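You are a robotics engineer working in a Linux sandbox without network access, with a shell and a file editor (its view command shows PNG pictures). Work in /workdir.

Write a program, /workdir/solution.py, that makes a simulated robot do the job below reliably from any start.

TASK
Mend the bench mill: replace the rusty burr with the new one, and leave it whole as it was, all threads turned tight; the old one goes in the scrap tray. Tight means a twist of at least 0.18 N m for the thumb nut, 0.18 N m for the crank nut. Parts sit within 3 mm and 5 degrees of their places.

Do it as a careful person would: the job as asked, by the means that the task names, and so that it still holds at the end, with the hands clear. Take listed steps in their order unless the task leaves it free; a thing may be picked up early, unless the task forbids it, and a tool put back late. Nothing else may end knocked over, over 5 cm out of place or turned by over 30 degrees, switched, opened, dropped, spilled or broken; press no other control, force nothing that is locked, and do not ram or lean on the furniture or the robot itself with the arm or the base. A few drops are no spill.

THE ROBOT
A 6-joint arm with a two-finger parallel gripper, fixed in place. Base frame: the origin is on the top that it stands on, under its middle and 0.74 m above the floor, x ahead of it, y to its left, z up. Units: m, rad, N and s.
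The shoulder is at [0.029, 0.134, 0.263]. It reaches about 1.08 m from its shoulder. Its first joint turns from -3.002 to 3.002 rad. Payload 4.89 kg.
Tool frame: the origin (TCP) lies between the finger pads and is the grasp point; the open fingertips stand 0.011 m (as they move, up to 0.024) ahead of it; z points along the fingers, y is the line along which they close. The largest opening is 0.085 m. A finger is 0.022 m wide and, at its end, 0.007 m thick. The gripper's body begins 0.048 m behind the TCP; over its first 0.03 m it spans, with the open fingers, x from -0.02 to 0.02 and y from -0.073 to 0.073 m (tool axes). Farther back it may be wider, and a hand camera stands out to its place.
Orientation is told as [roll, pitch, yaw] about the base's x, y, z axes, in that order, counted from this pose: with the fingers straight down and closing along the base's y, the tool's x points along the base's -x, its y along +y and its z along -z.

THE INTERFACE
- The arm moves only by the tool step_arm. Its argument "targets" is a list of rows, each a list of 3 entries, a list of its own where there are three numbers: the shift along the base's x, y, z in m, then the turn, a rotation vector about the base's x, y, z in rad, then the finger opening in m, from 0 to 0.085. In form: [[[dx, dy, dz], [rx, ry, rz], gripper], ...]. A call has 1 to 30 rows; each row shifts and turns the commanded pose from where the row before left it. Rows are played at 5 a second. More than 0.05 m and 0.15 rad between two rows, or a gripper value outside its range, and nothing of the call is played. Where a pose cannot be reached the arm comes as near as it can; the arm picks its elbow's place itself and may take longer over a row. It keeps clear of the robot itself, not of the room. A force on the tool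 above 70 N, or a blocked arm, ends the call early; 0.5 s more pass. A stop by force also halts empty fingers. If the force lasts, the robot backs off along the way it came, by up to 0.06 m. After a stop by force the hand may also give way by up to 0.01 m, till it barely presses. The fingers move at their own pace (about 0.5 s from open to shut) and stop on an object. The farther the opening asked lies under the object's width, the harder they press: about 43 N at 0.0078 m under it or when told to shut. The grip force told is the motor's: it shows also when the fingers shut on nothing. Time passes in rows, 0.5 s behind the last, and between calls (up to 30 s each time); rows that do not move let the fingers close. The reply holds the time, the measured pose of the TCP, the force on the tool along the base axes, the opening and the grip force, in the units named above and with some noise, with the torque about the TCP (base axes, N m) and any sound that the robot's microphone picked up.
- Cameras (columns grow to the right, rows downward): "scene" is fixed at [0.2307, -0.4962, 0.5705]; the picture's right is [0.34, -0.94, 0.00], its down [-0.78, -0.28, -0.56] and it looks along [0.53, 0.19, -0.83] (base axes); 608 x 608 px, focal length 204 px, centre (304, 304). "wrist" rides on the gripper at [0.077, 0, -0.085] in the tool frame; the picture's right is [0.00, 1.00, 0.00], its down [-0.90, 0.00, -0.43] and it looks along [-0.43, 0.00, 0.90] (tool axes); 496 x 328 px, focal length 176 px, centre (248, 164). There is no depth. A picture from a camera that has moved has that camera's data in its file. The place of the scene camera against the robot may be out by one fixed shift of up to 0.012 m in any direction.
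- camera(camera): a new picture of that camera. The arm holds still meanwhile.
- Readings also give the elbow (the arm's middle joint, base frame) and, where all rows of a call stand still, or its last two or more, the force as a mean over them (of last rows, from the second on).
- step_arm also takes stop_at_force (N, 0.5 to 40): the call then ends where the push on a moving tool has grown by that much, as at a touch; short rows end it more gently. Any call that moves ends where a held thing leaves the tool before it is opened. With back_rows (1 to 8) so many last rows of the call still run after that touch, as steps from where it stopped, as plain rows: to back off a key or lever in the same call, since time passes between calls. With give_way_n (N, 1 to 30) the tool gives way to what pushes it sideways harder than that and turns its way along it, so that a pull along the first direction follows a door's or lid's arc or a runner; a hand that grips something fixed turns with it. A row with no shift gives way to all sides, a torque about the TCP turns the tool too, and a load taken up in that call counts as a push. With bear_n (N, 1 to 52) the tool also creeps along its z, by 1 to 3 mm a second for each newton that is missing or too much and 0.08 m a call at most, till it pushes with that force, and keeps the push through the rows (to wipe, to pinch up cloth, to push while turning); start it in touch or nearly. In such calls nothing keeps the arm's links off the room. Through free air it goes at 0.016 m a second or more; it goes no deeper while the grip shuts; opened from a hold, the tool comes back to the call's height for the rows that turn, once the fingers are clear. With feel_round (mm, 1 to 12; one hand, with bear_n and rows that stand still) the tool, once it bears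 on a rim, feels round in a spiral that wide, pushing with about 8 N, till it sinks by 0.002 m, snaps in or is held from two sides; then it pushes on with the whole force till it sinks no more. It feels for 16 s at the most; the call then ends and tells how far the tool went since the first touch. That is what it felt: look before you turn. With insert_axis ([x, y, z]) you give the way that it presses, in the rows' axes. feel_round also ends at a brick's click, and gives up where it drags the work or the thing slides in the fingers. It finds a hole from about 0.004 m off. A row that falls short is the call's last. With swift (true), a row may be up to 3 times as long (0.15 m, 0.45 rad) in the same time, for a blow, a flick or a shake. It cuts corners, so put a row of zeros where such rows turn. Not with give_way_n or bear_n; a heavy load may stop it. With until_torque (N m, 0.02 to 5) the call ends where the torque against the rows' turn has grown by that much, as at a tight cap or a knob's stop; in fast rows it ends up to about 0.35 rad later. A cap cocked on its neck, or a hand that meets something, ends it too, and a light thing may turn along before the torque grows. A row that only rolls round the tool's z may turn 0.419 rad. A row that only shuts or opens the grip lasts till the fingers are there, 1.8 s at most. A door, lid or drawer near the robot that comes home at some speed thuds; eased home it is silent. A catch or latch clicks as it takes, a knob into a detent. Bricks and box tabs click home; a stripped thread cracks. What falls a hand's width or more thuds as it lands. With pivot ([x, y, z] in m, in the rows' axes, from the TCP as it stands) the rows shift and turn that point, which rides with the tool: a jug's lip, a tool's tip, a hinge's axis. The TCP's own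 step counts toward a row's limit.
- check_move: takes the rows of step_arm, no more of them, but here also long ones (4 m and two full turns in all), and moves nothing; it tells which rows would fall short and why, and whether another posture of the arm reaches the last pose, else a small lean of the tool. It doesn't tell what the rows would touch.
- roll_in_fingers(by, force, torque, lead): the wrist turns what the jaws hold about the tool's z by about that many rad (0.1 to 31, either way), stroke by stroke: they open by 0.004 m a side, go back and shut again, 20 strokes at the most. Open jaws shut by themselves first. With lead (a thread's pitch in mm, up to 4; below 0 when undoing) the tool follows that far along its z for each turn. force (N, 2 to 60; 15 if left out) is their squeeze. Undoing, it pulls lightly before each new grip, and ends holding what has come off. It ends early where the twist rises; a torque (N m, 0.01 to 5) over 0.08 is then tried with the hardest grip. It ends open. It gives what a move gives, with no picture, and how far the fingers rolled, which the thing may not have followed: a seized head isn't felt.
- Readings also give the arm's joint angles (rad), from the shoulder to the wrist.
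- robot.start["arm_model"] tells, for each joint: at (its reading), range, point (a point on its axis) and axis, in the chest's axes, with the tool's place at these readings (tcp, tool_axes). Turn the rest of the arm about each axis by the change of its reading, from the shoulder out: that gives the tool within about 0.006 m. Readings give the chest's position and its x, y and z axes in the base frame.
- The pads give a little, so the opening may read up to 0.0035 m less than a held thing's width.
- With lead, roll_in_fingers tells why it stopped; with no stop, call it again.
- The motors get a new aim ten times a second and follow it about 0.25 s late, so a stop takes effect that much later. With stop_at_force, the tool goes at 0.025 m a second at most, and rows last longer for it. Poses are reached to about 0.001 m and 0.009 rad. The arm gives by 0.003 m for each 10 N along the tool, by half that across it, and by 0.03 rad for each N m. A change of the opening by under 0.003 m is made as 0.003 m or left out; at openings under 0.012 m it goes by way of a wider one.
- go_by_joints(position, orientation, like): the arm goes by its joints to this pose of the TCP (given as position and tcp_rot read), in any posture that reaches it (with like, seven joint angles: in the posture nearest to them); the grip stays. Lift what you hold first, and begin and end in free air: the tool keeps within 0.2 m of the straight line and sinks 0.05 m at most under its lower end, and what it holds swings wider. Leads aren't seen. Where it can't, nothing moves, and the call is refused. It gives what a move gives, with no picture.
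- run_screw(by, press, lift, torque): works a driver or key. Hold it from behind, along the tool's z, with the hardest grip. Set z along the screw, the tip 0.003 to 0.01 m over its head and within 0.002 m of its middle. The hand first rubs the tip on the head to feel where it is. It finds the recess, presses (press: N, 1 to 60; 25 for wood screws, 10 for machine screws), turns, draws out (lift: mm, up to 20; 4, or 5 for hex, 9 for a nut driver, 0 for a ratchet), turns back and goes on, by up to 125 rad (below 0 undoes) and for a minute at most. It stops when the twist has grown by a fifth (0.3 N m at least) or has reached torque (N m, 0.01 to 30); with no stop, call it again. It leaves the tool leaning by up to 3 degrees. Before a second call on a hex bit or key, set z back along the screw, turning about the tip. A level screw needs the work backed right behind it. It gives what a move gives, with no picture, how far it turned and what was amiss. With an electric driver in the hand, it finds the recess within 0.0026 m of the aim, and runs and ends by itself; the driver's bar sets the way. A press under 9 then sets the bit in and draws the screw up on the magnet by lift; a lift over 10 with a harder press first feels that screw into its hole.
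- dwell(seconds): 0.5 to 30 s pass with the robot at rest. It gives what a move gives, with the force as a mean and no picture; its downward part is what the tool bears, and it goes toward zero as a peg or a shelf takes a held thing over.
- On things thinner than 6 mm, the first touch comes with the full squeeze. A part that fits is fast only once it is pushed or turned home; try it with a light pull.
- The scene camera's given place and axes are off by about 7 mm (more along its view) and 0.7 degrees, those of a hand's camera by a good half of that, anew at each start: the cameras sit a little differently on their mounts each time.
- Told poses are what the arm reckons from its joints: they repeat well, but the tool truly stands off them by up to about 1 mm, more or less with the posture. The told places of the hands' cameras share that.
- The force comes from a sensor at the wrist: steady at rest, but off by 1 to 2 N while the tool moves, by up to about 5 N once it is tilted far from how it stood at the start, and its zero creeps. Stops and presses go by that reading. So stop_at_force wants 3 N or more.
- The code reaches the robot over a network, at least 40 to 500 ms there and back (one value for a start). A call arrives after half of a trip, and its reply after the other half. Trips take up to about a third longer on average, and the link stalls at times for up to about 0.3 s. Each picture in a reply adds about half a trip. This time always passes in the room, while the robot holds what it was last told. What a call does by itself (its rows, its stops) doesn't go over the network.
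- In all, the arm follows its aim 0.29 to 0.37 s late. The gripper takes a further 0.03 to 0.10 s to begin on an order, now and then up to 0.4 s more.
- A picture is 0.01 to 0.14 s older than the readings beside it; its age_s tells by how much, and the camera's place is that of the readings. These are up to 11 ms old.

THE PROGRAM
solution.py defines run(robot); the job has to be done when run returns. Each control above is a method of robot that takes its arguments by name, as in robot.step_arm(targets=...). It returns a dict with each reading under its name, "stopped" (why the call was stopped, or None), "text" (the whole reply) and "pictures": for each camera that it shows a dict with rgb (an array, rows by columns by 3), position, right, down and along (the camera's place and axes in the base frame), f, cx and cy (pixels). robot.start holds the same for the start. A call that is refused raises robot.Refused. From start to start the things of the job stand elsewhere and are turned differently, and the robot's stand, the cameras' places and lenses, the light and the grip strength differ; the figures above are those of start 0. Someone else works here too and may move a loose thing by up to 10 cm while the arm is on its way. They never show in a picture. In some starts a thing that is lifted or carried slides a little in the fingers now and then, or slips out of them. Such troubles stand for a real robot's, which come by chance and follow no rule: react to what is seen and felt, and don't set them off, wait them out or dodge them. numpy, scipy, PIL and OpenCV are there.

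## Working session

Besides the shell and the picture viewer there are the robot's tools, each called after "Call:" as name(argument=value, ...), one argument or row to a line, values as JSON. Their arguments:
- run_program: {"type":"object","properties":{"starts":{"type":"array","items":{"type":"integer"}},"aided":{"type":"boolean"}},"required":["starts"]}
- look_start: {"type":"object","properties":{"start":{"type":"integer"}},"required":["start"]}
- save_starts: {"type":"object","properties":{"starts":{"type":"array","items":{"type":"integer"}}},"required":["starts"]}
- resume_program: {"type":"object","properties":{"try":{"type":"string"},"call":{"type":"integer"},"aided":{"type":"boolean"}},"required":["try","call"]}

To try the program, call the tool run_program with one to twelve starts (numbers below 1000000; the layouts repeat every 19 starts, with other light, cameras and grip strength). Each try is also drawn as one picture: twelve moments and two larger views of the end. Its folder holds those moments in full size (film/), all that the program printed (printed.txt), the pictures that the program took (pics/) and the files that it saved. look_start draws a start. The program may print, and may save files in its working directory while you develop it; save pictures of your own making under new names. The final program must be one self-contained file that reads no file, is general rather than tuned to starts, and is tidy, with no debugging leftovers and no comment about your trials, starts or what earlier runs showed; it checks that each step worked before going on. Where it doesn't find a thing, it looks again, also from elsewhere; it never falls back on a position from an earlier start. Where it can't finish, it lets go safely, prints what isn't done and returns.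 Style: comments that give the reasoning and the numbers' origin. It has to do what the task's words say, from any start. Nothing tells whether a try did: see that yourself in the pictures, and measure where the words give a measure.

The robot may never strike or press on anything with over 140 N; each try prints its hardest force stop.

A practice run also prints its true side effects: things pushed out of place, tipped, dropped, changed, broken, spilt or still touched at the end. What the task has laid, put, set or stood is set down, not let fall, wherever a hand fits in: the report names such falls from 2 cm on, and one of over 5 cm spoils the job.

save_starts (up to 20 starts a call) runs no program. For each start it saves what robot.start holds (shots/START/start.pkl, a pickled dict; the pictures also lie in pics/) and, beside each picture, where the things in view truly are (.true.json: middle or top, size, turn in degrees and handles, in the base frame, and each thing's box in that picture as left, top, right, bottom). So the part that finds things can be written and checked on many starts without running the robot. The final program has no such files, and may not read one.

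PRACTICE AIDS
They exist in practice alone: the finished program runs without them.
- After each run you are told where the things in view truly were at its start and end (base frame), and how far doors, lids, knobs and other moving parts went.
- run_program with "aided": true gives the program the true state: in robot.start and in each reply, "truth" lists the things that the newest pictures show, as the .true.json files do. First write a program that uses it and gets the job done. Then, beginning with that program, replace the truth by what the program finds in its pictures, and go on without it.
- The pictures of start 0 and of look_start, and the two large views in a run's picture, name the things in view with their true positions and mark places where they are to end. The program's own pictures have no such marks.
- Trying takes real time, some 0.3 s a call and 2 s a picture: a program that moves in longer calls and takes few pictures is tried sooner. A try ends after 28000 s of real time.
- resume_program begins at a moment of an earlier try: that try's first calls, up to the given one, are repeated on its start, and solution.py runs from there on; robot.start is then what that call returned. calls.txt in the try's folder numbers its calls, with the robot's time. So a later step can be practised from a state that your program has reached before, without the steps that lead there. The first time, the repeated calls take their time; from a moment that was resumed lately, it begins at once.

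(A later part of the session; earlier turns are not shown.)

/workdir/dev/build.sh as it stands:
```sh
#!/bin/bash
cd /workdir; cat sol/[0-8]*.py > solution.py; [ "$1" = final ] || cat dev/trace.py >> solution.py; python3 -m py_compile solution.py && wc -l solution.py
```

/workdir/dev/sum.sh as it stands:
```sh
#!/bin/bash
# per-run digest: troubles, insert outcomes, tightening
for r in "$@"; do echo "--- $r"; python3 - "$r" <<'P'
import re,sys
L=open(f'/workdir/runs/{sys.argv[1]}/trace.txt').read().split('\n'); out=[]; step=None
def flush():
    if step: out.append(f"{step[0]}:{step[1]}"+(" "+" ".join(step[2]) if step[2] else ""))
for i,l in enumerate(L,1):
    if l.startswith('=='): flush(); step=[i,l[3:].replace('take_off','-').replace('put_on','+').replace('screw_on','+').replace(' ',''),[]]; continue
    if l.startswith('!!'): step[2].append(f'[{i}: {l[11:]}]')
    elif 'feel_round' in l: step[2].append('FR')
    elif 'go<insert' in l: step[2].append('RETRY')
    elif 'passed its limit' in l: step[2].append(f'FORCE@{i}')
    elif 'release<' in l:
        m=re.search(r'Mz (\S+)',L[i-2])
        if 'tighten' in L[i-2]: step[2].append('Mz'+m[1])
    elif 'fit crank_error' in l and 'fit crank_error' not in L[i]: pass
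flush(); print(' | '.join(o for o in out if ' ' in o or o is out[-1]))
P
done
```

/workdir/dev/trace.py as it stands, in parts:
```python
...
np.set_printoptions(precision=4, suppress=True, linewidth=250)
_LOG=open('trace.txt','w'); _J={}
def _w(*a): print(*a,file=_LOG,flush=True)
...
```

Call:
run_program(
  starts=[100,101,102,105,106,109],
)

```text
start 100: the program crashed; ended at 4 s after 2 calls; force stops 0; side effects: none; picture: runs/022_start100/film.png
truly, at the start (base frame, m): bench mill middle [0.481, -0.373, 0.089], turned 24.0 degrees; grinding cone middle [0.481, -0.373, 0.086], turned 24.0 degrees; burr middle [0.175, -0.312, 0.011], turned -39.0 degrees; copper hopper middle [0.481, -0.373, 0.123], turned 24.0 degrees; mill crank middle [0.464, -0.334, 0.173], turned 114.0 degrees; thumb nut middle [0.415, -0.402, 0.112], turned 24.0 degrees; thumb nut middle [0.547, -0.344, 0.112], turned 24.0 degrees; crank nut middle [0.481, -0.373, 0.174], turned 24.0 degrees; burr scrap top [0.702, -0.38, 0.004], turned 0.0 degrees
truly, at the end (base frame, m): bench mill middle [0.481, -0.373, 0.089], turned 24.0 degrees; grinding cone middle [0.481, -0.373, 0.086], turned 24.0 degrees; burr middle [0.175, -0.312, 0.011], turned -39.0 degrees; copper hopper middle [0.481, -0.373, 0.123], turned 24.0 degrees; mill crank middle [0.464, -0.334, 0.173], turned 114.0 degrees; thumb nut middle [0.415, -0.402, 0.112], turned 24.0 degrees; thumb nut middle [0.547, -0.344, 0.112], turned 24.0 degrees; crank nut middle [0.481, -0.373, 0.174], turned 24.0 degrees; rusty burr middle [0.481, -0.373, 0.087], turned 24.0 degrees; burr scrap top [0.702, -0.38, 0.004], turned 0.0 degrees; leaflet middle [0.645, -0.078, 0.133], turned 17.0 degrees
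Traceback (most recent call last):
  File "solution.py", line 1212, in run
    _run(_Spy(robot)); print('sim end', _J['job'].arm.now['time_s'])
    ~~~~^^^^^^^^^^^^^
  File "solution.py", line 1155, in run
    job.mend()
    ~~~~~~~~^^
  File "solution.py", line 1129, in mend
    self.persist(self.survey)
    ~~~~~~~~~~~~^^^^^^^^^^^^^
  File "solution.py", line 1205, in _p
    return _persist(s,step,*parts)
  File "solution.py", line 1123, in persist
    return step(*parts)
  File "solution.py", line 649, in survey
    views.append(arm.look())
                 ~~~~~~~~^^
  File "solution.py", line 492, in look
    return View(self.robot.camera(camera="wrist")["pictures"]["wrist"], self.position + self.rotation.apply(self.eye[0]),
                ~~~~~~~~~~~~~~~~~^^^^^^^^^^^^^^^^
  File "solution.py", line 1186, in call
    new=[c for c in ch if str(c) not in _J.setdefault('seen',set())]; _J['seen'].update(map(str,ch))
                                                                      ~~^^^^^^^^
KeyError: 'seen'

start 101: the program crashed; ended at 3 s after 2 calls; force stops 0; side effects: none; picture: runs/022_start101/film.png
truly, at the start (base frame, m): bench mill middle [0.498, -0.336, 0.089], turned -24.0 degrees; grinding cone middle [0.498, -0.336, 0.086], turned -24.0 degrees; burr middle [0.371, -0.507, 0.011], turned -25.0 degrees; copper hopper middle [0.498, -0.336, 0.123], turned -24.0 degrees; mill crank middle [0.515, -0.297, 0.172], turned 66.0 degrees; thumb nut middle [0.432, -0.307, 0.112], turned -24.0 degrees; thumb nut middle [0.564, -0.365, 0.112], turned -24.0 degrees; crank nut middle [0.498, -0.336, 0.174], turned -24.0 degrees; rusty burr middle [0.498, -0.336, 0.087], turned -24.0 degrees; burr scrap top [0.752, -0.33,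 0.004], turned 0.0 degrees; leaflet middle [0.726, -0.003, 0.133], turned -2.0 degrees
truly, at the end (base frame, m): bench mill middle [0.498, -0.336, 0.089], turned -24.0 degrees; grinding cone middle [0.498, -0.336, 0.086], turned -24.0 degrees; burr middle [0.371, -0.507, 0.011], turned -25.0 degrees; copper hopper middle [0.498, -0.336, 0.123], turned -24.0 degrees; mill crank middle [0.515, -0.297, 0.172], turned 66.0 degrees; thumb nut middle [0.432, -0.307, 0.112], turned -24.0 degrees; thumb nut middle [0.564, -0.365, 0.112], turned -24.0 degrees; crank nut middle [0.498, -0.336, 0.174], turned -24.0 degrees; rusty burr middle [0.498, -0.336, 0.087], turned -24.0 degrees; burr scrap top [0.752, -0.33, 0.004], turned 0.0 degrees; leaflet middle [0.726, -0.003, 0.133], turned -2.0 degrees
Traceback (most recent call last):
  File "solution.py", line 1212, in run
    _run(_Spy(robot)); print('sim end', _J['job'].arm.now['time_s'])
    ~~~~^^^^^^^^^^^^^
  File "solution.py", line 1155, in run
    job.mend()
    ~~~~~~~~^^
  File "solution.py", line 1129, in mend
    self.persist(self.survey)
    ~~~~~~~~~~~~^^^^^^^^^^^^^
  File "solution.py", line 1205, in _p
    return _persist(s,step,*parts)
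  File "solution.py", line 1123, in persist
    return step(*parts)
  File "solution.py", line 649, in survey
    views.append(arm.look())
                 ~~~~~~~~^^
  File "solution.py", line 492, in look
    return View(self.robot.camera(camera="wrist")["pictures"]["wrist"], self.position + self.rotation.apply(self.eye[0]),
                ~~~~~~~~~~~~~~~~~^^^^^^^^^^^^^^^^
  File "solution.py", line 1186, in call
    new=[c for c in ch if str(c) not in _J.setdefault('seen',set())]; _J['seen'].update(map(str,ch))
                                                                      ~~^^^^^^^^
KeyError: 'seen'

start 102: the program crashed; ended at 4 s after 2 calls; force stops 0; side effects: none; picture: runs/022_start102/film.png
truly, at the start (base frame, m): bench mill middle [0.436, -0.41, 0.089], turned 5.0 degrees; grinding cone middle [0.436, -0.41, 0.086], turned 5.0 degrees; burr middle [0.178, -0.312, 0.011], turned -38.0 degrees; copper hopper middle [0.436, -0.41, 0.123], turned 5.0 degrees; mill crank middle [0.432, -0.368, 0.173], turned 95.0 degrees; thumb nut middle [0.365, -0.417, 0.112], turned 5.0 degrees; thumb nut middle [0.508, -0.404, 0.112], turned 5.0 degrees; crank nut middle [0.436, -0.41, 0.174], turned 5.0 degrees; rusty burr middle [0.436, -0.41, 0.087], turned 5.0 degrees; burr scrap top [0.652, -0.38, 0.004], turned 0.0 degrees; leaflet middle [0.43, -0.104, 0.133], turned 14.0 degrees; scrap tray middle [0.652, -0.38, 0.013], turned 0.0 degrees
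truly, at the end (base frame, m): bench mill middle [0.436, -0.41, 0.089], turned 5.0 degrees; grinding cone middle [0.436, -0.41, 0.086], turned 5.0 degrees; burr middle [0.178, -0.312, 0.011], turned -38.0 degrees; copper hopper middle [0.436, -0.41, 0.123], turned 5.0 degrees; mill crank middle [0.432, -0.368, 0.173], turned 95.0 degrees; thumb nut middle [0.365, -0.417, 0.112], turned 5.0 degrees; thumb nut middle [0.508, -0.404, 0.112], turned 5.0 degrees; crank nut middle [0.436, -0.41, 0.174], turned 5.0 degrees; rusty burr middle [0.436, -0.41, 0.087], turned 5.0 degrees; burr scrap top [0.652, -0.38, 0.004], turned 0.0 degrees; leaflet middle [0.43, -0.104, 0.133], turned 14.0 degrees
Traceback (most recent call last):
  File "solution.py", line 1212, in run
    _run(_Spy(robot)); print('sim end', _J['job'].arm.now['time_s'])
    ~~~~^^^^^^^^^^^^^
  File "solution.py", line 1155, in run
    job.mend()
    ~~~~~~~~^^
  File "solution.py", line 1129, in mend
    self.persist(self.survey)
    ~~~~~~~~~~~~^^^^^^^^^^^^^
  File "solution.py", line 1205, in _p
    return _persist(s,step,*parts)
  File "solution.py", line 1123, in persist
    return step(*parts)
  File "solution.py", line 649, in survey
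    views.append(arm.look())
                 ~~~~~~~~^^
  File "solution.py", line 492, in look
    return View(self.robot.camera(camera="wrist")["pictures"]["wrist"], self.position + self.rotation.apply(self.eye[0]),
                ~~~~~~~~~~~~~~~~~^^^^^^^^^^^^^^^^
  File "solution.py", line 1186, in call
    new=[c for c in ch if str(c) not in _J.setdefault('seen',set())]; _J['seen'].update(map(str,ch))
                                                                      ~~^^^^^^^^
KeyError: 'seen'

start 105: the program crashed; ended at 6 s after 2 calls; force stops 0; side effects: none; picture: runs/022_start105/film.png
truly, at the start (base frame, m): bench mill middle [0.427, -0.364, 0.089], turned -25.0 degrees; grinding cone middle [0.427, -0.364, 0.086], turned -25.0 degrees; burr middle [0.212, -0.544, 0.011], turned -171.0 degrees; copper hopper middle [0.427, -0.364, 0.123], turned -25.0 degrees; mill crank middle [0.445, -0.325, 0.172], turned 65.0 degrees; thumb nut middle [0.362, -0.334, 0.112], turned -25.0 degrees; thumb nut middle [0.493, -0.394, 0.112], turned -25.0 degrees; crank nut middle [0.427, -0.364, 0.174], turned -25.0 degrees; rusty burr middle [0.427, -0.364, 0.087], turned -25.0 degrees; burr scrap top [0.652, -0.38, 0.004], turned 0.0 degrees
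truly, at the end (base frame, m): bench mill middle [0.427, -0.364, 0.089], turned -25.0 degrees; grinding cone middle [0.427, -0.364, 0.086], turned -25.0 degrees; burr middle [0.212, -0.544, 0.011], turned -171.0 degrees; copper hopper middle [0.427, -0.364, 0.123], turned -25.0 degrees; mill crank middle [0.445, -0.325, 0.172], turned 65.0 degrees; thumb nut middle [0.362, -0.334, 0.112], turned -25.0 degrees; thumb nut middle [0.493, -0.394, 0.112], turned -25.0 degrees; crank nut middle [0.427, -0.364, 0.174], turned -25.0 degrees; rusty burr middle [0.427, -0.364, 0.087], turned -25.0 degrees; burr scrap top [0.652, -0.38, 0.004], turned 0.0 degrees; leaflet middle [0.499, -0.085, 0.133], turned 8.0 degrees
Traceback (most recent call last):
  File "solution.py", line 1212, in run
    _run(_Spy(robot)); print('sim end', _J['job'].arm.now['time_s'])
    ~~~~^^^^^^^^^^^^^
  File "solution.py", line 1155, in run
    job.mend()
    ~~~~~~~~^^
  File "solution.py", line 1129, in mend
    self.persist(self.survey)
    ~~~~~~~~~~~~^^^^^^^^^^^^^
  File "solution.py", line 1205, in _p
    return _persist(s,step,*parts)
  File "solution.py", line 1123, in persist
    return step(*parts)
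  File "solution.py", line 649, in survey
    views.append(arm.look())
                 ~~~~~~~~^^
  File "solution.py", line 492, in look
    return View(self.robot.camera(camera="wrist")["pictures"]["wrist"], self.position + self.rotation.apply(self.eye[0]),
                ~~~~~~~~~~~~~~~~~^^^^^^^^^^^^^^^^
  File "solution.py", line 1186, in call
    new=[c for c in ch if str(c) not in _J.setdefault('seen',set())]; _J['seen'].update(map(str,ch))
                                                                      ~~^^^^^^^^
KeyError: 'seen'

start 106: the program crashed; ended at 4 s after 2 calls; force stops 0; side effects: none; picture: runs/022_start106/film.png
truly, at the start (base frame, m): bench mill middle [0.468, -0.348, 0.089], turned 13.0 degrees; grinding cone middle [0.468, -0.348, 0.086], turned 13.0 degrees; burr middle [0.268, -0.341, 0.011], turned 102.0 degrees; copper hopper middle [0.468, -0.348, 0.123], turned 13.0 degrees; mill crank middle [0.459, -0.307, 0.173], turned 103.0 degrees; thumb nut middle [0.398, -0.365, 0.112], turned 13.0 degrees; thumb nut middle [0.538, -0.331, 0.112], turned 13.0 degrees; crank nut middle [0.468, -0.348, 0.174], turned 13.0 degrees; rusty burr middle [0.468, -0.348, 0.087], turned 13.0 degrees; burr scrap top [0.702, -0.38, 0.004], turned 0.0 degrees; white grounds cup middle [0.587, -0.595, 0.019], turned -14.0 degrees
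truly, at the end (base frame, m): bench mill middle [0.468, -0.348, 0.089], turned 13.0 degrees; burr middle [0.268, -0.341, 0.011], turned 102.0 degrees; copper hopper middle [0.468, -0.348, 0.123], turned 13.0 degrees; mill crank middle [0.459, -0.307, 0.173], turned 103.0 degrees; thumb nut middle [0.398, -0.365, 0.112], turned 13.0 degrees; thumb nut middle [0.538, -0.331, 0.112], turned 13.0 degrees; crank nut middle [0.468, -0.348, 0.174], turned 13.0 degrees; rusty burr middle [0.468, -0.348, 0.087], turned 13.0 degrees; burr scrap top [0.702, -0.38, 0.004], turned 0.0 degrees; leaflet middle [0.645, -0.07, 0.133], turned -1.0 degrees
Traceback (most recent call last):
  File "solution.py", line 1212, in run
    _run(_Spy(robot)); print('sim end', _J['job'].arm.now['time_s'])
    ~~~~^^^^^^^^^^^^^
  File "solution.py", line 1155, in run
    job.mend()
    ~~~~~~~~^^
  File "solution.py", line 1129, in mend
    self.persist(self.survey)
    ~~~~~~~~~~~~^^^^^^^^^^^^^
  File "solution.py", line 1205, in _p
    return _persist(s,step,*parts)
  File "solution.py", line 1123, in persist
    return step(*parts)
  File "solution.py", line 649, in survey
    views.append(arm.look())
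                 ~~~~~~~~^^
  File "solution.py", line 492, in look
    return View(self.robot.camera(camera="wrist")["pictures"]["wrist"], self.position + self.rotation.apply(self.eye[0]),
                ~~~~~~~~~~~~~~~~~^^^^^^^^^^^^^^^^
  File "solution.py", line 1186, in call
    new=[c for c in ch if str(c) not in _J.setdefault('seen',set())]; _J['seen'].update(map(str,ch))
                                                                      ~~^^^^^^^^
KeyError: 'seen'

start 109: the program crashed; ended at 3 s after 2 calls; force stops 0; side effects: none; picture: runs/022_start109/film.png
truly, at the start (base frame, m): bench mill middle [0.505, -0.275, 0.089], turned -4.0 degrees; grinding cone middle [0.505, -0.275, 0.086], turned -4.0 degrees; burr middle [0.418, -0.522, 0.011], turned -90.0 degrees; copper hopper middle [0.505, -0.275, 0.123], turned -4.0 degrees; mill crank middle [0.508, -0.233, 0.173], turned 86.0 degrees; thumb nut middle [0.433, -0.271, 0.112], turned -4.0 degrees; thumb nut middle [0.577, -0.28, 0.112], turned -4.0 degrees; crank nut middle [0.505, -0.275, 0.174], turned -4.0 degrees; rusty burr middle [0.505, -0.275, 0.087], turned -4.0 degrees; burr scrap top [0.752, -0.33, 0.004], turned 0.0 degrees; leaflet middle [0.654, -0.013, 0.133], turned -12.0 degrees
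truly, at the end (base frame, m): bench mill middle [0.505, -0.275, 0.089], turned -4.0 degrees; burr middle [0.418, -0.522, 0.011], turned -90.0 degrees; copper hopper middle [0.505, -0.275, 0.123], turned -4.0 degrees; mill crank middle [0.508, -0.233, 0.173], turned 86.0 degrees; thumb nut middle [0.433, -0.271, 0.112], turned -4.0 degrees; thumb nut middle [0.577, -0.28, 0.112], turned -4.0 degrees; crank nut middle [0.505, -0.275, 0.174], turned -4.0 degrees; rusty burr middle [0.505, -0.275, 0.087], turned -4.0 degrees; burr scrap top [0.752, -0.33, 0.004], turned 0.0 degrees; leaflet middle [0.654, -0.013, 0.133], turned -12.0 degrees
Traceback (most recent call last):
  File "solution.py", line 1212, in run
    _run(_Spy(robot)); print('sim end', _J['job'].arm.now['time_s'])
    ~~~~^^^^^^^^^^^^^
  File "solution.py", line 1155, in run
    job.mend()
    ~~~~~~~~^^
  File "solution.py", line 1129, in mend
    self.persist(self.survey)
    ~~~~~~~~~~~~^^^^^^^^^^^^^
  File "solution.py", line 1205, in _p
    return _persist(s,step,*parts)
  File "solution.py", line 1123, in persist
    return step(*parts)
  File "solution.py", line 649, in survey
    views.append(arm.look())
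                 ~~~~~~~~^^
  File "solution.py", line 492, in look
    return View(self.robot.camera(camera="wrist")["pictures"]["wrist"], self.position + self.rotation.apply(self.eye[0]),
                ~~~~~~~~~~~~~~~~~^^^^^^^^^^^^^^^^
  File "solution.py", line 1186, in call
    new=[c for c in ch if str(c) not in _J.setdefault('seen',set())]; _J['seen'].update(map(str,ch))
                                                                      ~~^^^^^^^^
KeyError: 'seen'
```

```bash
cd /workdir; sed -i "s/_LOG=open('trace.txt','w'); _J={}/_LOG=open('trace.txt','w'); _J={'seen':set()}/" dev/trace.py; grep -n "_J=" dev/trace.py; dev/build.sh
```

```text
5:_LOG=open('trace.txt','w'); _J={'seen':set()}
1212 solution.py
```

Call:
run_program(
  starts=[100,101,102,105],
)

```text
start 100: the program ran to its end; ended at 1197 s after 503 calls; force stops 0; side effects: none; picture: runs/023_start100/film.png
truly, at the start (base frame, m): bench mill middle [0.481, -0.373, 0.089], turned 24.0 degrees; grinding cone middle [0.481, -0.373, 0.086], turned 24.0 degrees; burr middle [0.175, -0.312, 0.011], turned -39.0 degrees; copper hopper middle [0.481, -0.373, 0.123], turned 24.0 degrees; mill crank middle [0.464, -0.334, 0.173], turned 114.0 degrees; thumb nut middle [0.415, -0.402, 0.112], turned 24.0 degrees; thumb nut middle [0.547, -0.344, 0.112], turned 24.0 degrees; crank nut middle [0.481, -0.373, 0.174], turned 24.0 degrees; burr scrap top [0.702, -0.38, 0.004], turned 0.0 degrees
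truly, at the end (base frame, m): bench mill middle [0.479, -0.371, 0.089], turned 23.0 degrees; grinding cone middle [0.479, -0.371, 0.086], turned 23.0 degrees; burr middle [0.479, -0.371, 0.087], turned -151.0 degrees; copper hopper middle [0.48, -0.371, 0.123], turned 23.0 degrees; mill crank middle [0.462, -0.333, 0.172], turned 113.0 degrees; thumb nut middle [0.413, -0.4, 0.112], turned -153.0 degrees; thumb nut middle [0.546, -0.343, 0.112], turned 6.0 degrees; crank nut middle [0.479, -0.371, 0.174], turned -163.0 degrees; rusty burr middle [0.702, -0.378, 0.015], turned 38.0 degrees; burr scrap top [0.702, -0.38, 0.004], turned 0.0 degrees; leaflet middle [0.645, -0.078, 0.133], turned 17.0 degrees
The mill has its new burr and is whole again; the rusty burr is in the tray.
sim end 1196.6

start 101: the program ran to its end; ended at 1328 s after 525 calls; force stops 0; side effects: none; picture: runs/023_start101/film.png
truly, at the start (base frame, m): bench mill middle [0.498, -0.336, 0.089], turned -24.0 degrees; grinding cone middle [0.498, -0.336, 0.086], turned -24.0 degrees; burr middle [0.371, -0.507, 0.011], turned -25.0 degrees; copper hopper middle [0.498, -0.336, 0.123], turned -24.0 degrees; mill crank middle [0.515, -0.297, 0.172], turned 66.0 degrees; thumb nut middle [0.432, -0.307, 0.112], turned -24.0 degrees; thumb nut middle [0.564, -0.365, 0.112], turned -24.0 degrees; crank nut middle [0.498, -0.336, 0.174], turned -24.0 degrees; rusty burr middle [0.498, -0.336, 0.087], turned -24.0 degrees; burr scrap top [0.752, -0.33, 0.004], turned 0.0 degrees; leaflet middle [0.726, -0.003, 0.133], turned -2.0 degrees
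truly, at the end (base frame, m): bench mill middle [0.497, -0.335, 0.089], turned -24.0 degrees; grinding cone middle [0.497, -0.335, 0.086], turned -24.0 degrees; burr middle [0.497, -0.335, 0.087], turned -126.0 degrees; copper hopper middle [0.496, -0.335, 0.123], turned -24.0 degrees; mill crank middle [0.515, -0.297, 0.172], turned 64.0 degrees; thumb nut middle [0.432, -0.305, 0.112], turned 97.0 degrees; thumb nut middle [0.563, -0.365, 0.112], turned -43.0 degrees; crank nut middle [0.497, -0.335, 0.174], turned 96.0 degrees; rusty burr middle [0.751, -0.326, 0.015], turned -28.0 degrees; burr scrap top [0.752, -0.33, 0.004], turned 0.0 degrees; leaflet middle [0.726, -0.003, 0.133], turned -2.0 degrees
The mill has its new burr and is whole again; the rusty burr is in the tray.
sim end 1327.7

start 102: the program ran to its end; ended at 1254 s after 502 calls; force stops 0; side effects: none; picture: runs/023_start102/film.png
truly, at the start (base frame, m): bench mill middle [0.436, -0.41, 0.089], turned 5.0 degrees; grinding cone middle [0.436, -0.41, 0.086], turned 5.0 degrees; burr middle [0.178, -0.312, 0.011], turned -38.0 degrees; copper hopper middle [0.436, -0.41, 0.123], turned 5.0 degrees; mill crank middle [0.432, -0.368, 0.173], turned 95.0 degrees; thumb nut middle [0.365, -0.417, 0.112], turned 5.0 degrees; thumb nut middle [0.508, -0.404, 0.112], turned 5.0 degrees; crank nut middle [0.436, -0.41, 0.174], turned 5.0 degrees; rusty burr middle [0.436, -0.41, 0.087], turned 5.0 degrees; burr scrap top [0.652, -0.38, 0.004], turned 0.0 degrees; leaflet middle [0.43, -0.104, 0.133], turned 14.0 degrees; scrap tray middle [0.652, -0.38, 0.013], turned 0.0 degrees
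truly, at the end (base frame, m): bench mill middle [0.436, -0.409, 0.089], turned 5.0 degrees; grinding cone middle [0.436, -0.409, 0.086], turned 5.0 degrees; burr middle [0.435, -0.409, 0.087], turned -127.0 degrees; copper hopper middle [0.436, -0.409, 0.123], turned 5.0 degrees; mill crank middle [0.432, -0.367, 0.172], turned 95.0 degrees; thumb nut middle [0.364, -0.415, 0.112], turned -14.0 degrees; thumb nut middle [0.507, -0.403, 0.112], turned -13.0 degrees; crank nut middle [0.436, -0.409, 0.174], turned -171.0 degrees; rusty burr middle [0.652, -0.377, 0.015], turned 4.0 degrees; burr scrap top [0.652, -0.38, 0.004], turned 0.0 degrees; leaflet middle [0.43, -0.104, 0.133], turned 14.0 degrees
The mill has its new burr and is whole again; the rusty burr is in the tray.
sim end 1253.6

start 105: the program ran to its end; ended at 1376 s after 562 calls; force stops 0; side effects: none; picture: runs/023_start105/film.png
truly, at the start (base frame, m): bench mill middle [0.427, -0.364, 0.089], turned -25.0 degrees; grinding cone middle [0.427, -0.364, 0.086], turned -25.0 degrees; burr middle [0.212, -0.544, 0.011], turned -171.0 degrees; copper hopper middle [0.427, -0.364, 0.123], turned -25.0 degrees; mill crank middle [0.445, -0.325, 0.172], turned 65.0 degrees; thumb nut middle [0.362, -0.334, 0.112], turned -25.0 degrees; thumb nut middle [0.493, -0.394, 0.112], turned -25.0 degrees; crank nut middle [0.427, -0.364, 0.174], turned -25.0 degrees; rusty burr middle [0.427, -0.364, 0.087], turned -25.0 degrees; burr scrap top [0.652, -0.38, 0.004], turned 0.0 degrees
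truly, at the end (base frame, m): bench mill middle [0.427, -0.363, 0.089], turned -25.0 degrees; grinding cone middle [0.427, -0.363, 0.086], turned -25.0 degrees; burr middle [0.427, -0.363, 0.087], turned 97.0 degrees; copper hopper middle [0.427, -0.363, 0.123], turned -25.0 degrees; mill crank middle [0.446, -0.326, 0.172], turned 63.0 degrees; thumb nut middle [0.362, -0.333, 0.112], turned -20.0 degrees; thumb nut middle [0.492, -0.394, 0.112], turned -113.0 degrees; crank nut middle [0.427, -0.363, 0.174], turned 115.0 degrees; rusty burr middle [0.651, -0.383, 0.015], turned 11.0 degrees; burr scrap top [0.652, -0.38, 0.004], turned 0.0 degrees; leaflet middle [0.499, -0.085, 0.133], turned 8.0 degrees
Trouble: the hopper slipped out of the fingers.
Trouble: the fingers met something on the way down to the thumb nut.
Trouble: the fingers met something on the way down to the thumb nut.
Trouble: the fingers met something on the way down to the thumb nut.
The mill has its new burr and is whole again; the rusty burr is in the tray.
sim end 1376.1
```

```bash
cd /workdir; dev/sum.sh 023_start100 023_start101 023_start102 023_start105; cat dev/tv.sh
```

```text
--- 023_start100
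334:+thumbnut FR Mz0.3 | 431:+thumbnut Mz0.29 | 551:+cranknut Mz0.27 | 617:withdraw
--- 023_start101
306:+hopper FR | 331:+thumbnut Mz0.27 | 434:+thumbnut Mz0.32 | 559:+cranknut Mz0.37 | 638:withdraw
--- 023_start102
331:+thumbnut Mz0.36 | 418:+thumbnut Mz0.31 | 542:+cranknut Mz0.32 | 612:withdraw
--- 023_start105
300:+hopper [312: the hopper slipped out of the fingers] | 343:+thumbnut [361: the fingers met something on the way down to the thumb nut] [382: the fingers met something on the way down to the thumb nut] [403: the fingers met something on the way down to the thumb nut] FR Mz0.26 | 495:+thumbnut Mz0.29 | 610:+cranknut FR Mz0.43 | 695:withdraw
#!/bin/bash
# compact trace view: run from to
sed -n "$2,$3p" /workdir/runs/$1/trace.txt | sed -e 's/  */ /g' -e 's/, /,/g' -e 's/\[ /[/g' -e 's/ \]/]/g' -e 's/ j1 [-0-9.]*//' -e 's/stopped in row \([0-9]*\): /STOP\1 /' -e 's/; the.*//' | cut -c1-${4:-175}
```

View /workdir/runs/023_start105/film.png

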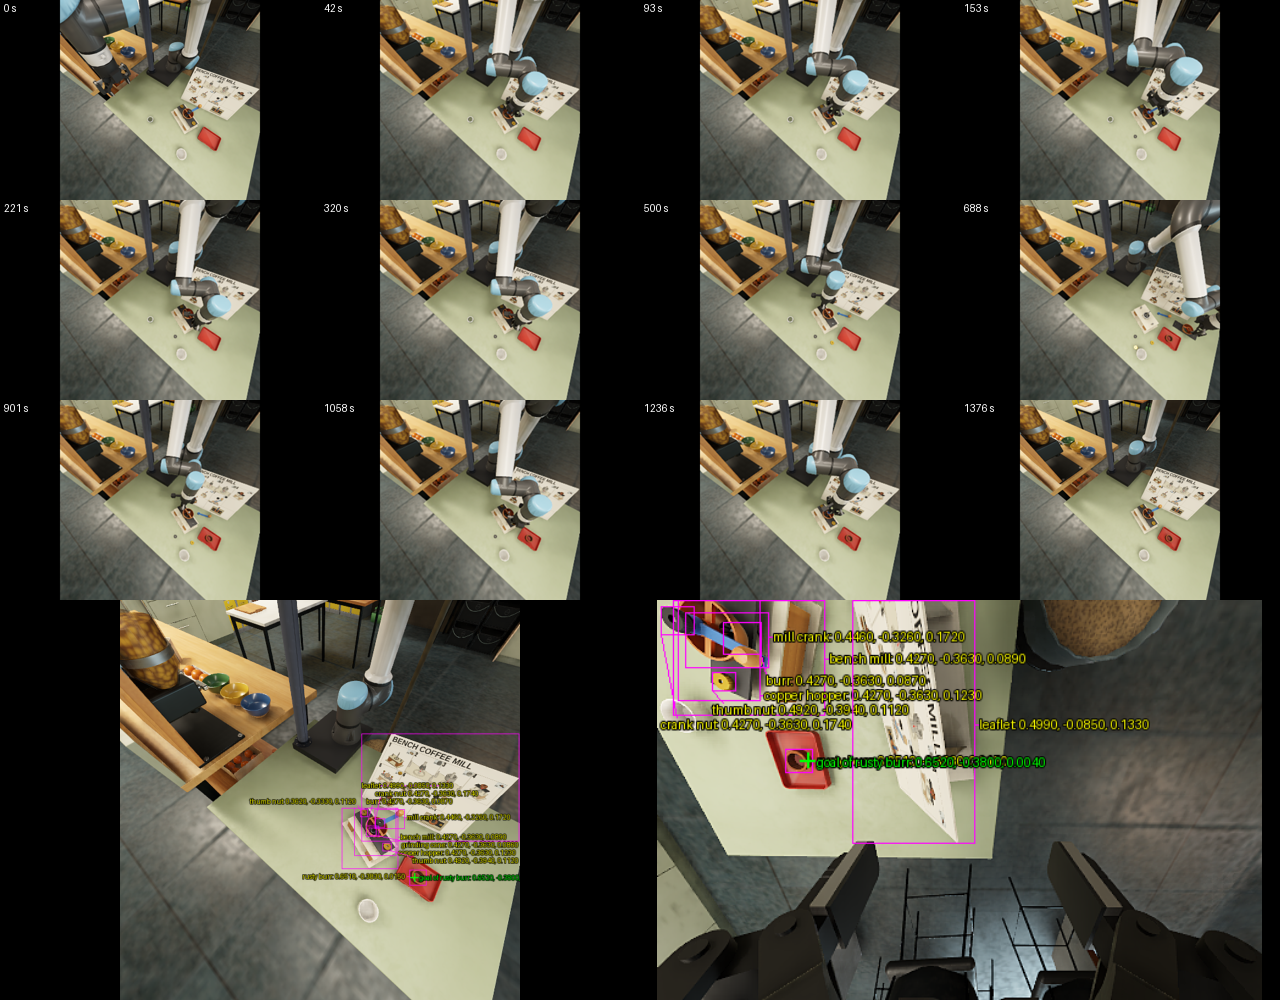

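```bash
cd /workdir; dev/tv.sh 023_start105 300 432 170; cat dev/pm.py
```

```text
== put_on hopper
#249 654.6 go<travel [426.5 -364.6 250.] [-0.004,-0.003,-0.435] F [-0.7,-0.2,0.5] Mz 0.0 w 0.0853 
#250 PIC hover<put_on
 fit hover<put_on [426.6 -364.4 335.] -> [426.82 -364.81 334.98] 1.00 
#252 659.5 go<travel [727.1 -244.5 108.8] [0.0,0.0,-0.021] F [-0.5,0.4,0.7] Mz -0.01 w 0.0853 
#253 PIC pick<put_on
 search spot<pick [(0.87,[725.0,-243.0,0.0]),(0.66,[747.0,-243.0,175.0])]
 fit spot<pick [725. -242.6 360.] -> [727.5 -243.98 358.46] 1.00 
#254 661.0 go<pick [727.3 -244.5 99.1] [-0.002,0.0,-0.021] F [-0.2,0.0,1.0] Mz -0.01 w 0.0853 
#255 665.4 feel_to<feel_to [727.5 -244.1 49.] [-0.002,0.0,-0.021] F [-0.2,-0.5,0.5] Mz -0.02 w 0.0853 stop_at_force 
#256 666.7 grasp<pick [727.4 -244.1 49.] [-0.002,0.0,-0.021] F [-0.6,0.5,1.0] Mz -0.01 w 0.076 
#257 668.3 go<travel [727.1 -244.1 192.7] [-0.002,-0.002,-0.021] F [-0.5,-0.4,0.2] Mz -0.02 w 0.066 STOP4 the held thing left the tool
!! TROUBLE the hopper slipped out of the fingers
#258 669.6 recover<persist [727.2 -244.2 193.] [-0.002,0.0,-0.021] F [-0.6,-0.2,-0.3] Mz -0.01 w 0.08 
#259 672.6 feel_to<feel_to [727. -243.9 222.5] [-0.002,0.0,-0.021] F [-0.3,-0.4,0.0] Mz -0.02 w 0.08 stop_at_force 
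#260 673.7 go<go_height [726.7 -243.8 249.5] [-0.002,0.0,-0.021] F [-0.6,0.2,0.1] Mz -0.04 w 0.08 
#261 677.4 go<travel [426.3 -364.5 250.1] [0.0,0.002,-0.436] F [0.3,0.0,0.2] Mz -0.02 w 0.0853 
#262 PIC hover<put_on
 fit hover<put_on [426.8 -364.8 335.] -> [426.93 -364.74 334.99] 1.00 
#263 682.2 go<travel [757.8 -159.1 299.9] [-0.004,0.0,-1.92] F [-0.6,0.1,-0.1] Mz -0.01 w 0.0853 
#264 PIC look_at<lookouts
 search spot<find [(0.99,[727.0,-238.0,5.0]),(0.64,[725.0,-216.0,165.0])]
 fit spot<find [727.1 -238.1 365.] -> [728.92 -240.73 360.1] 1.00 
#266 687.6 go<travel [729.4 -240.4 108.6] [0.0,0.002,-3.136] F [-0.5,0.1,1.1] Mz -0.01 w 0.0853 
#267 PIC pick<put_on
 search spot<pick [(0.87,[731.0,-241.0,0.0]),(0.64,[709.0,-241.0,175.0])]
 fit spot<pick [730.9 -240.7 360.] -> [729.81 -240.69 360.08] 0.96 
#268 689.2 go<pick [729.6 -240.6 99.6] [0.0,0.002,-3.136] F [0.0,0.2,0.7] Mz 0.0 w 0.0853 
#269 693.5 feel_to<feel_to [729.8 -240.8 49.] [0.0,0.002,-3.136] F [-0.6,-0.1,1.2] Mz 0.0 w 0.0853 stop_at_force 
#270 694.9 grasp<pick [729.8 -240.8 49.2] [-0.002,0.002,-3.136] F [-1.6,0.8,2.9] Mz -0.05 w 0.076 
#271 699.2 go<travel [427.2 -364.1 239.1] [-0.005,-0.001,2.703] F [-0.3,0.9,-3.8] Mz 0.0 w 0.076 
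#272 PIC see_between_fingers<put_on
 fit see_between_fingers<put_on [427.4 -364.3 334.8] -> [426.9 -364.03 334.61] 0.99 
 fit see_between_fingers<put_on [430.4 -364.3 334.8] -> [426.91 -364.03 334.6] 0.99 
 fit see_between_fingers<put_on [428.9 -361.7 334.8] -> [426.9 -364.03 334.61] 0.99 
 fit see_between_fingers<put_on [425.9 -361.7 334.8] -> [426.91 -364.03 334.61] 0.99 
 fit see_between_fingers<put_on [424.4 -364.3 334.8] -> [426.9 -364.03 334.61] 0.99 
 fit see_between_fingers<put_on [425.9 -366.9 334.8] -> [426.9 -364.03 334.61] 0.99 
 fit see_between_fingers<put_on [428.9 -366.9 334.8] -> [426.9 -364.03 334.61] 0.99 
#273 701.9 go<travel [427.2 -364.2 235.3] [-0.005,-0.001,2.703] F [-0.5,0.2,-3.9] Mz 0.0 w 0.076 
#274 709.0 feel_to<feel_to [427.6 -364.2 147.1] [-0.005,0.0,2.703] F [-0.4,0.1,-2.7] Mz 0.01 w 0.076 stop_at_force STOP30 the force on the tool changed by as much as was 
#275 710.3 release<put_on [427.6 -364.2 147.1] [-0.005,0.0,2.703] F [-0.2,0.2,0.4] Mz 0.01 w 0.0853 
#276 711.8 go<go_height [427.5 -364.4 250.5] [0.007,0.005,2.712] F [-0.2,-0.3,0.3] Mz -0.02 w 0.0853 
== screw_on thumb nut
#277 718.5 go<travel [362.4 -335. 250.3] [0.007,-0.003,-0.435] F [-0.3,-0.4,0.4] Mz -0.01 w 0.0853 
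#278 PIC hover<screw_on
 fit hover<screw_on [426.9 -364.7 335.] -> [426.73 -364.58 334.94] 0.81 
#280 723.4 go<travel [486.8 -584.8 86.7] [0.009,0.002,-0.426] F [-0.1,-0.1,0.7] Mz 0.0 w 0.0504 
#281 PIC pick<screw_on
 search spot<pick [(0.87,[567.0,-485.0,0.0]),(0.78,[489.0,-579.0,0.0])]
 fit spot<pick [489. -578.6 0.] -> [489.59 -579.18 -0.] 0.39 
#282 729.8 go<travel [559.8 -531.7 300.3] [0.005,0.0,-2.503] F [-1.0,0.1,0.5] Mz 0.0 w 0.0853 
#283 PIC look_at<lookouts
 search spot<find [(1.0,[567.0,-485.0,0.0]),(0.83,[487.0,-581.0,0.0])]
 fit spot<find [487. -580.6 0.] -> [486.72 -583.59 0.] 0.96 
#285 733.9 go<travel [486.7 -583.9 86.3] [0.004,0.0,-2.341] F [-0.9,0.2,1.3] Mz 0.0 w 0.0504 
#286 PIC pick<screw_on
 search spot<pick [(0.85,[489.0,-582.0,0.0]),(0.49,[477.0,-440.0,0.0])]
 fit spot<pick [488.7 -581.6 0.] -> [487.25 -584.36 0.01] 0.90 
#287 736.2 go<pick [487.3 -584.6 76.4] [0.005,0.0,-2.341] F [-0.7,0.2,0.7] Mz -0.01 w 0.0404 
#288 738.6 feel_to<feel_to [487.6 -585.1 60.6] [0.005,0.0,-2.341] F [-0.3,0.1,1.6] Mz -0.01 w 0.0404 stop_at_force STOP8 the force on the tool changed by as much as was a
!! TROUBLE the fingers met something on the way down to the thumb nut
#289 739.9 recover<persist [487.1 -584.1 60.8] [0.005,0.0,-2.341] F [-0.8,-0.3,0.9] Mz 0.01 w 0.0545 
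#290 742.8 feel_to<feel_to [487. -584.1 90.5] [0.005,0.0,-2.341] F [-0.7,-0.4,0.5] Mz -0.02 w 0.0545 stop_at_force 
#291 744.6 go<go_height [487.5 -584.2 249.8] [-0.002,0.0,-2.341] F [-0.1,-0.6,0.2] Mz -0.02 w 0.0545 
#292 749.7 go<travel [361.4 -333.5 249.6] [0.004,-0.004,-0.438] F [0.0,-0.2,0.7] Mz -0.02 w 0.0853 
#293 PIC hover<screw_on
 fit hover<screw_on [426.7 -364.6 334.9] -> [426.89 -364.34 334.89] 0.89 
#295 754.7 go<travel [487.2 -583.5 86.] [0.004,0.0,-0.429] F [-0.1,-0.2,0.4] Mz -0.01 w 0.0504 
#296 PIC pick<screw_on
 search spot<pick [(0.87,[567.0,-484.0,0.0]),(0.77,[487.0,-578.0,0.0])]
 fit spot<pick [487.2 -578.4 0.] -> [487.31 -578.5 -0.] 0.35 
#297 761.0 go<travel [559.3 -530.1 300.] [0.0,0.0,-2.508] F [-1.1,-0.4,-0.2] Mz -0.01 w 0.0853 
#298 PIC look_at<lookouts
 search spot<find [(1.0,[567.0,-484.0,0.0]),(0.87,[485.0,-582.0,0.0])]
 fit spot<find [485.2 -582.4 0.] -> [486.15 -584.22 0.] 0.92 
#300 765.4 go<travel [486. -583.8 86.4] [0.0,0.002,-2.348] F [-0.4,-0.3,1.1] Mz 0.0 w 0.0504 
#301 PIC pick<screw_on
 search spot<pick [(0.83,[488.0,-582.0,0.0]),(0.46,[482.0,-434.0,0.0])]
 fit spot<pick [488.2 -582.2 0.] -> [487.13 -584.48 0.01] 0.92 
#302 766.9 go<pick [486.8 -583.4 76.2] [0.0,0.002,-2.348] F [-0.6,-0.5,0.9] Mz 0.0 w 0.0404 
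#303 769.2 feel_to<feel_to [486.8 -583.3 60.9] [0.0,0.002,-2.346] F [0.0,-0.1,1.6] Mz -0.01 w 0.0404 stop_at_force STOP7 the force on the tool changed by as much as was a
!! TROUBLE the fingers met something on the way down to the thumb nut
#304 770.5 recover<persist [486.8 -583.2 60.8] [0.0,0.002,-2.348] F [0.3,-0.1,1.1] Mz -0.01 w 0.0545 
#305 773.6 feel_to<feel_to [486.4 -583.7 91.] [0.0,0.002,-2.348] F [-0.9,-0.3,0.0] Mz -0.02 w 0.0545 stop_at_force 
#306 775.4 go<go_height [486.9 -583.9 250.4] [0.002,0.002,-2.348] F [-0.3,-0.1,0.5] Mz -0.02 w 0.0545 
#307 780.5 go<travel [361.6 -334.7 249.8] [0.0,-0.007,-0.441] F [-0.4,-0.4,0.7] Mz -0.01 w 0.0853 
#308 PIC hover<screw_on
 fit hover<screw_on [426.9 -364.3 334.9] -> [427.64 -364.99 335.] 0.92 
#310 785.5 go<travel [486.9 -584.9 86.2] [0.002,-0.003,-0.433] F [-0.2,-0.3,0.1] Mz -0.01 w 0.0504 
#311 PIC pick<screw_on
 search spot<pick [(0.9,[567.0,-482.0,0.0]),(0.76,[487.0,-578.0,0.0])]
 fit spot<pick [487.1 -578.5 0.] -> [489.07 -578.61 -0.] 0.41 
#312 791.8 go<travel [560.1 -531.8 299.9] [-0.002,-0.002,-2.508] F [-1.0,0.1,0.5] Mz -0.02 w 0.0853 
#313 PIC look_at<lookouts
 search spot<find [(1.0,[567.0,-484.0,0.0]),(0.82,[487.0,-582.0,0.0])]
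 fit spot<find [487.1 -582.5 0.] -> [487.01 -584. 0.] 0.98 
#315 796.0 go<travel [486.7 -584.8 85.9] [-0.002,0.0,-2.351] F [-0.3,0.0,0.6] Mz -0.01 w 0.0504 
#316 PIC pick<screw_on
 search spot<pick [(0.84,[487.0,-582.0,0.0]),(0.46,[481.0,-436.0,0.0])]
 fit spot<pick [487. -582. 0.] -> [487.11 -584.37 0.] 0.96 
#317 798.1 go<pick [486.7 -584.8 76.1] [-0.002,0.0,-2.349] F [-0.9,0.0,1.3] Mz 0.01 w 0.0404 
#318 800.5 feel_to<feel_to [486.9 -584.9 60.9] [0.0,0.0,-2.349] F [-0.7,0.4,2.0] Mz -0.01 w 0.0404 stop_at_force STOP8 the force on the tool changed by as much as was ask
!! TROUBLE the fingers met something on the way down to the thumb nut
#319 801.8 recover<persist [486.9 -584.9 60.8] [-0.002,0.0,-2.349] F [-0.2,-0.3,1.3] Mz 0.0 w 0.0545 
#320 805.0 feel_to<feel_to [487.1 -584.8 90.4] [-0.002,0.0,-2.349] F [0.2,0.2,0.1] Mz -0.01 w 0.0545 stop_at_force 
#321 806.7 go<go_height [487.3 -584.8 249.4] [-0.002,0.0,-2.349] F [-0.6,-0.1,0.2] Mz -0.03 w 0.0545 
#322 811.8 go<travel [362.7 -335.1 249.7] [0.0,-0.003,-0.435] F [-0.5,-0.2,0.9] Mz -0.01 w 0.0853 
#323 PIC hover<screw_on
 fit hover<screw_on [427.6 -365. 335.] -> [426.66 -364.64 335.03] 0.89 
#325 816.8 go<travel [487.5 -584.5 86.3] [0.0,-0.005,-0.426] F [-0.4,-0.2,0.7] Mz 0.01 w 0.0504 
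#326 PIC pick<screw_on
 search spot<pick [(0.87,[567.0,-484.0,0.0]),(0.75,[489.0,-578.0,0.0])]
 fit spot<pick [489.1 -578.4 0.] -> [489.74 -578.51 0.] 0.51 
#327 819.0 go<pick [489.5 -578.9 76.2] [0.0,-0.005,-0.426] F [-0.7,0.0,1.0] Mz 0.0 w 0.0404 
#328 823.3 feel_to<feel_to [489.7 -578.8 26.9] [0.0,-0.005,-0.426] F [-0.2,0.1,1.3] Mz 0.0 w 0.0404 stop_at_force 
#329 825.3 grasp<pick [489.7 -578.7 26.9] [0.0,-0.005,-0.426] F [-0.3,0.1,1.5] Mz 0.0 w 0.024 
#330 827.4 pick<screw_on [489.5 -578.7 26.4] [0.002,-0.005,1.147] F [-0.8,0.0,1.1] Mz 0.0 w 0.04 
#331 828.7 grasp<pick [489.5 -578.7 26.5] [0.002,-0.005,1.147] F [-0.6,0.2,0.8] Mz -0.02 w 0.024 
#332 833.0 go<travel [361.3 -334.8 150.5] [0.003,-0.005,0.351] F [-0.1,0.5,0.1] Mz 0.01 w 0.024 
#333 PIC see_between_fingers<screw_on
 fit see_between_fingers<screw_on [361.6 -334.7 0.] -> [361.87 -334.39 -0.] 0.82 
 fit see_between_fingers<screw_on [364.6 -334.7 0.] -> [361.87 -334.41 -0.] 0.85 
 fit see_between_fingers<screw_on [363.1 -332.1 0.] -> [361.87 -334.4 -0.] 0.82 
 fit see_between_fingers<screw_on [360.1 -332.1 0.] -> [361.88 -334.39 -0.] 0.85 
 fit see_between_fingers<screw_on [358.6 -334.7 0.] -> [361.88 -334.4 -0.] 0.85 
 fit see_between_fingers<screw_on [360.1 -337.3 0.] -> [361.88 -334.41 -0.] 0.88 
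 fit see_between_fingers<screw_on [363.1 -337.3 0.] -> [361.87 -334.4 -0.] 0.85 
#334 835.6 go<travel [361.4 -334.9 150.3] [0.003,-0.005,0.351] F [-0.5,-0.1,0.8] Mz -0.01 w 0.024 
#335 837.6 feel_to<feel_to [361.5 -334.8 140.8] [0.003,-0.005,0.351] F [-0.2,0.4,0.6] Mz -0.02 w 0.024 stop_at_force STOP6 the force on the tool changed by as much as was
#336 843.5 insert<screw_on [361.4 -334.4 136.4] [0.003,-0.003,0.351] F [-1.4,0.2,1.3] Mz 0.0 w 0.024 bear_n feel_round STOP3 it sank and bears again,or is held from two s
#337 845.4 screw_down<screw_on [361.4 -334.4 136.4] [0.003,-0.003,0.351] F [-0.5,-0.2,0.6] Mz 0.0 w 0.0328 
#338 848.1 screw_down<screw_on [361.5 -333.9 136.2] [0.003,-0.005,-1.222] F [-0.7,1.1,3.7] Mz 0.02 w 0.024 until_torque 
# python3 dev/pm.py cols scale crop|- run:n run:n ...  -> /tmp/m.png from pkl pictures
import sys,pickle,numpy as np
from PIL import Image, ImageDraw
cols,scale=int(sys.argv[1]),float(sys.argv[2]); crop=None if sys.argv[3]=='-' else tuple(map(int,sys.argv[3].split(',')))
ims=[]
for a in sys.argv[4:]:
    r,n=a.split(':'); d=pickle.load(open(f'/workdir/runs/{r}/p{int(n):04d}.pkl','rb'))
    im=Image.fromarray(np.asarray(d['pictures']['wrist']['rgb'],np.uint8))
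    if crop: im=im.crop(crop)
    im=im.resize((int(im.width*scale),int(im.height*scale)),Image.BICUBIC); ImageDraw.Draw(im).text((3,3),a,fill='yellow'); ims.append(im)
w,h=ims[0].size; W=Image.new('RGB',(w*cols,h*((len(ims)+cols-1)//cols)))
for k,im in enumerate(ims): W.paste(im,(w*(k%cols),h*(k//cols)))
W.save('/tmp/m.png')
```

```bash
cd /workdir; R=023_start105; python3 dev/pm.py 2 1.5 - $R:281 $R:283 $R:286 $R:326; grep -n "set_down<park" runs/$R/trace.txt | cut -c1-150
```

```text
71:#50 147.3 set_down<park [ 446.6 -524.7   26.6] [0.002, -0.002, -0.613] F [-0.3, -0.3, 0.7] Mz 0.01 w 0.0404 j1 -1.143    
85:#63 175.4 set_down<park [ 506.9 -244.2   26.1] [0.002, 0.002, -2.868] F [-0.5, -0.8, 1.0] Mz 0.03 w 0.0369 j1 -0.766    
153:#130 357.8 set_down<park [ 567.6 -485.3   35.9] [0.002, -0.005, 0.095] F [-0.1, 0.0, 1.0] Mz 0.0 w 0.0404 j1 -0.956    
223:#199 543.4 set_down<park [ 487.2 -584.3   27.9] [-0.001, -0.002, -0.08] F [-0.4, -0.3, 0.3] Mz -0.01 w 0.0396 j1 -1.126    
245:#213 571.3 set_down<park [ 727.  -244.3   48.8] [-0.002, -0.002, -0.021] F [-0.1, -0.2, 0.6] Mz -0.01 w 0.0853 j1 -0.541    
```

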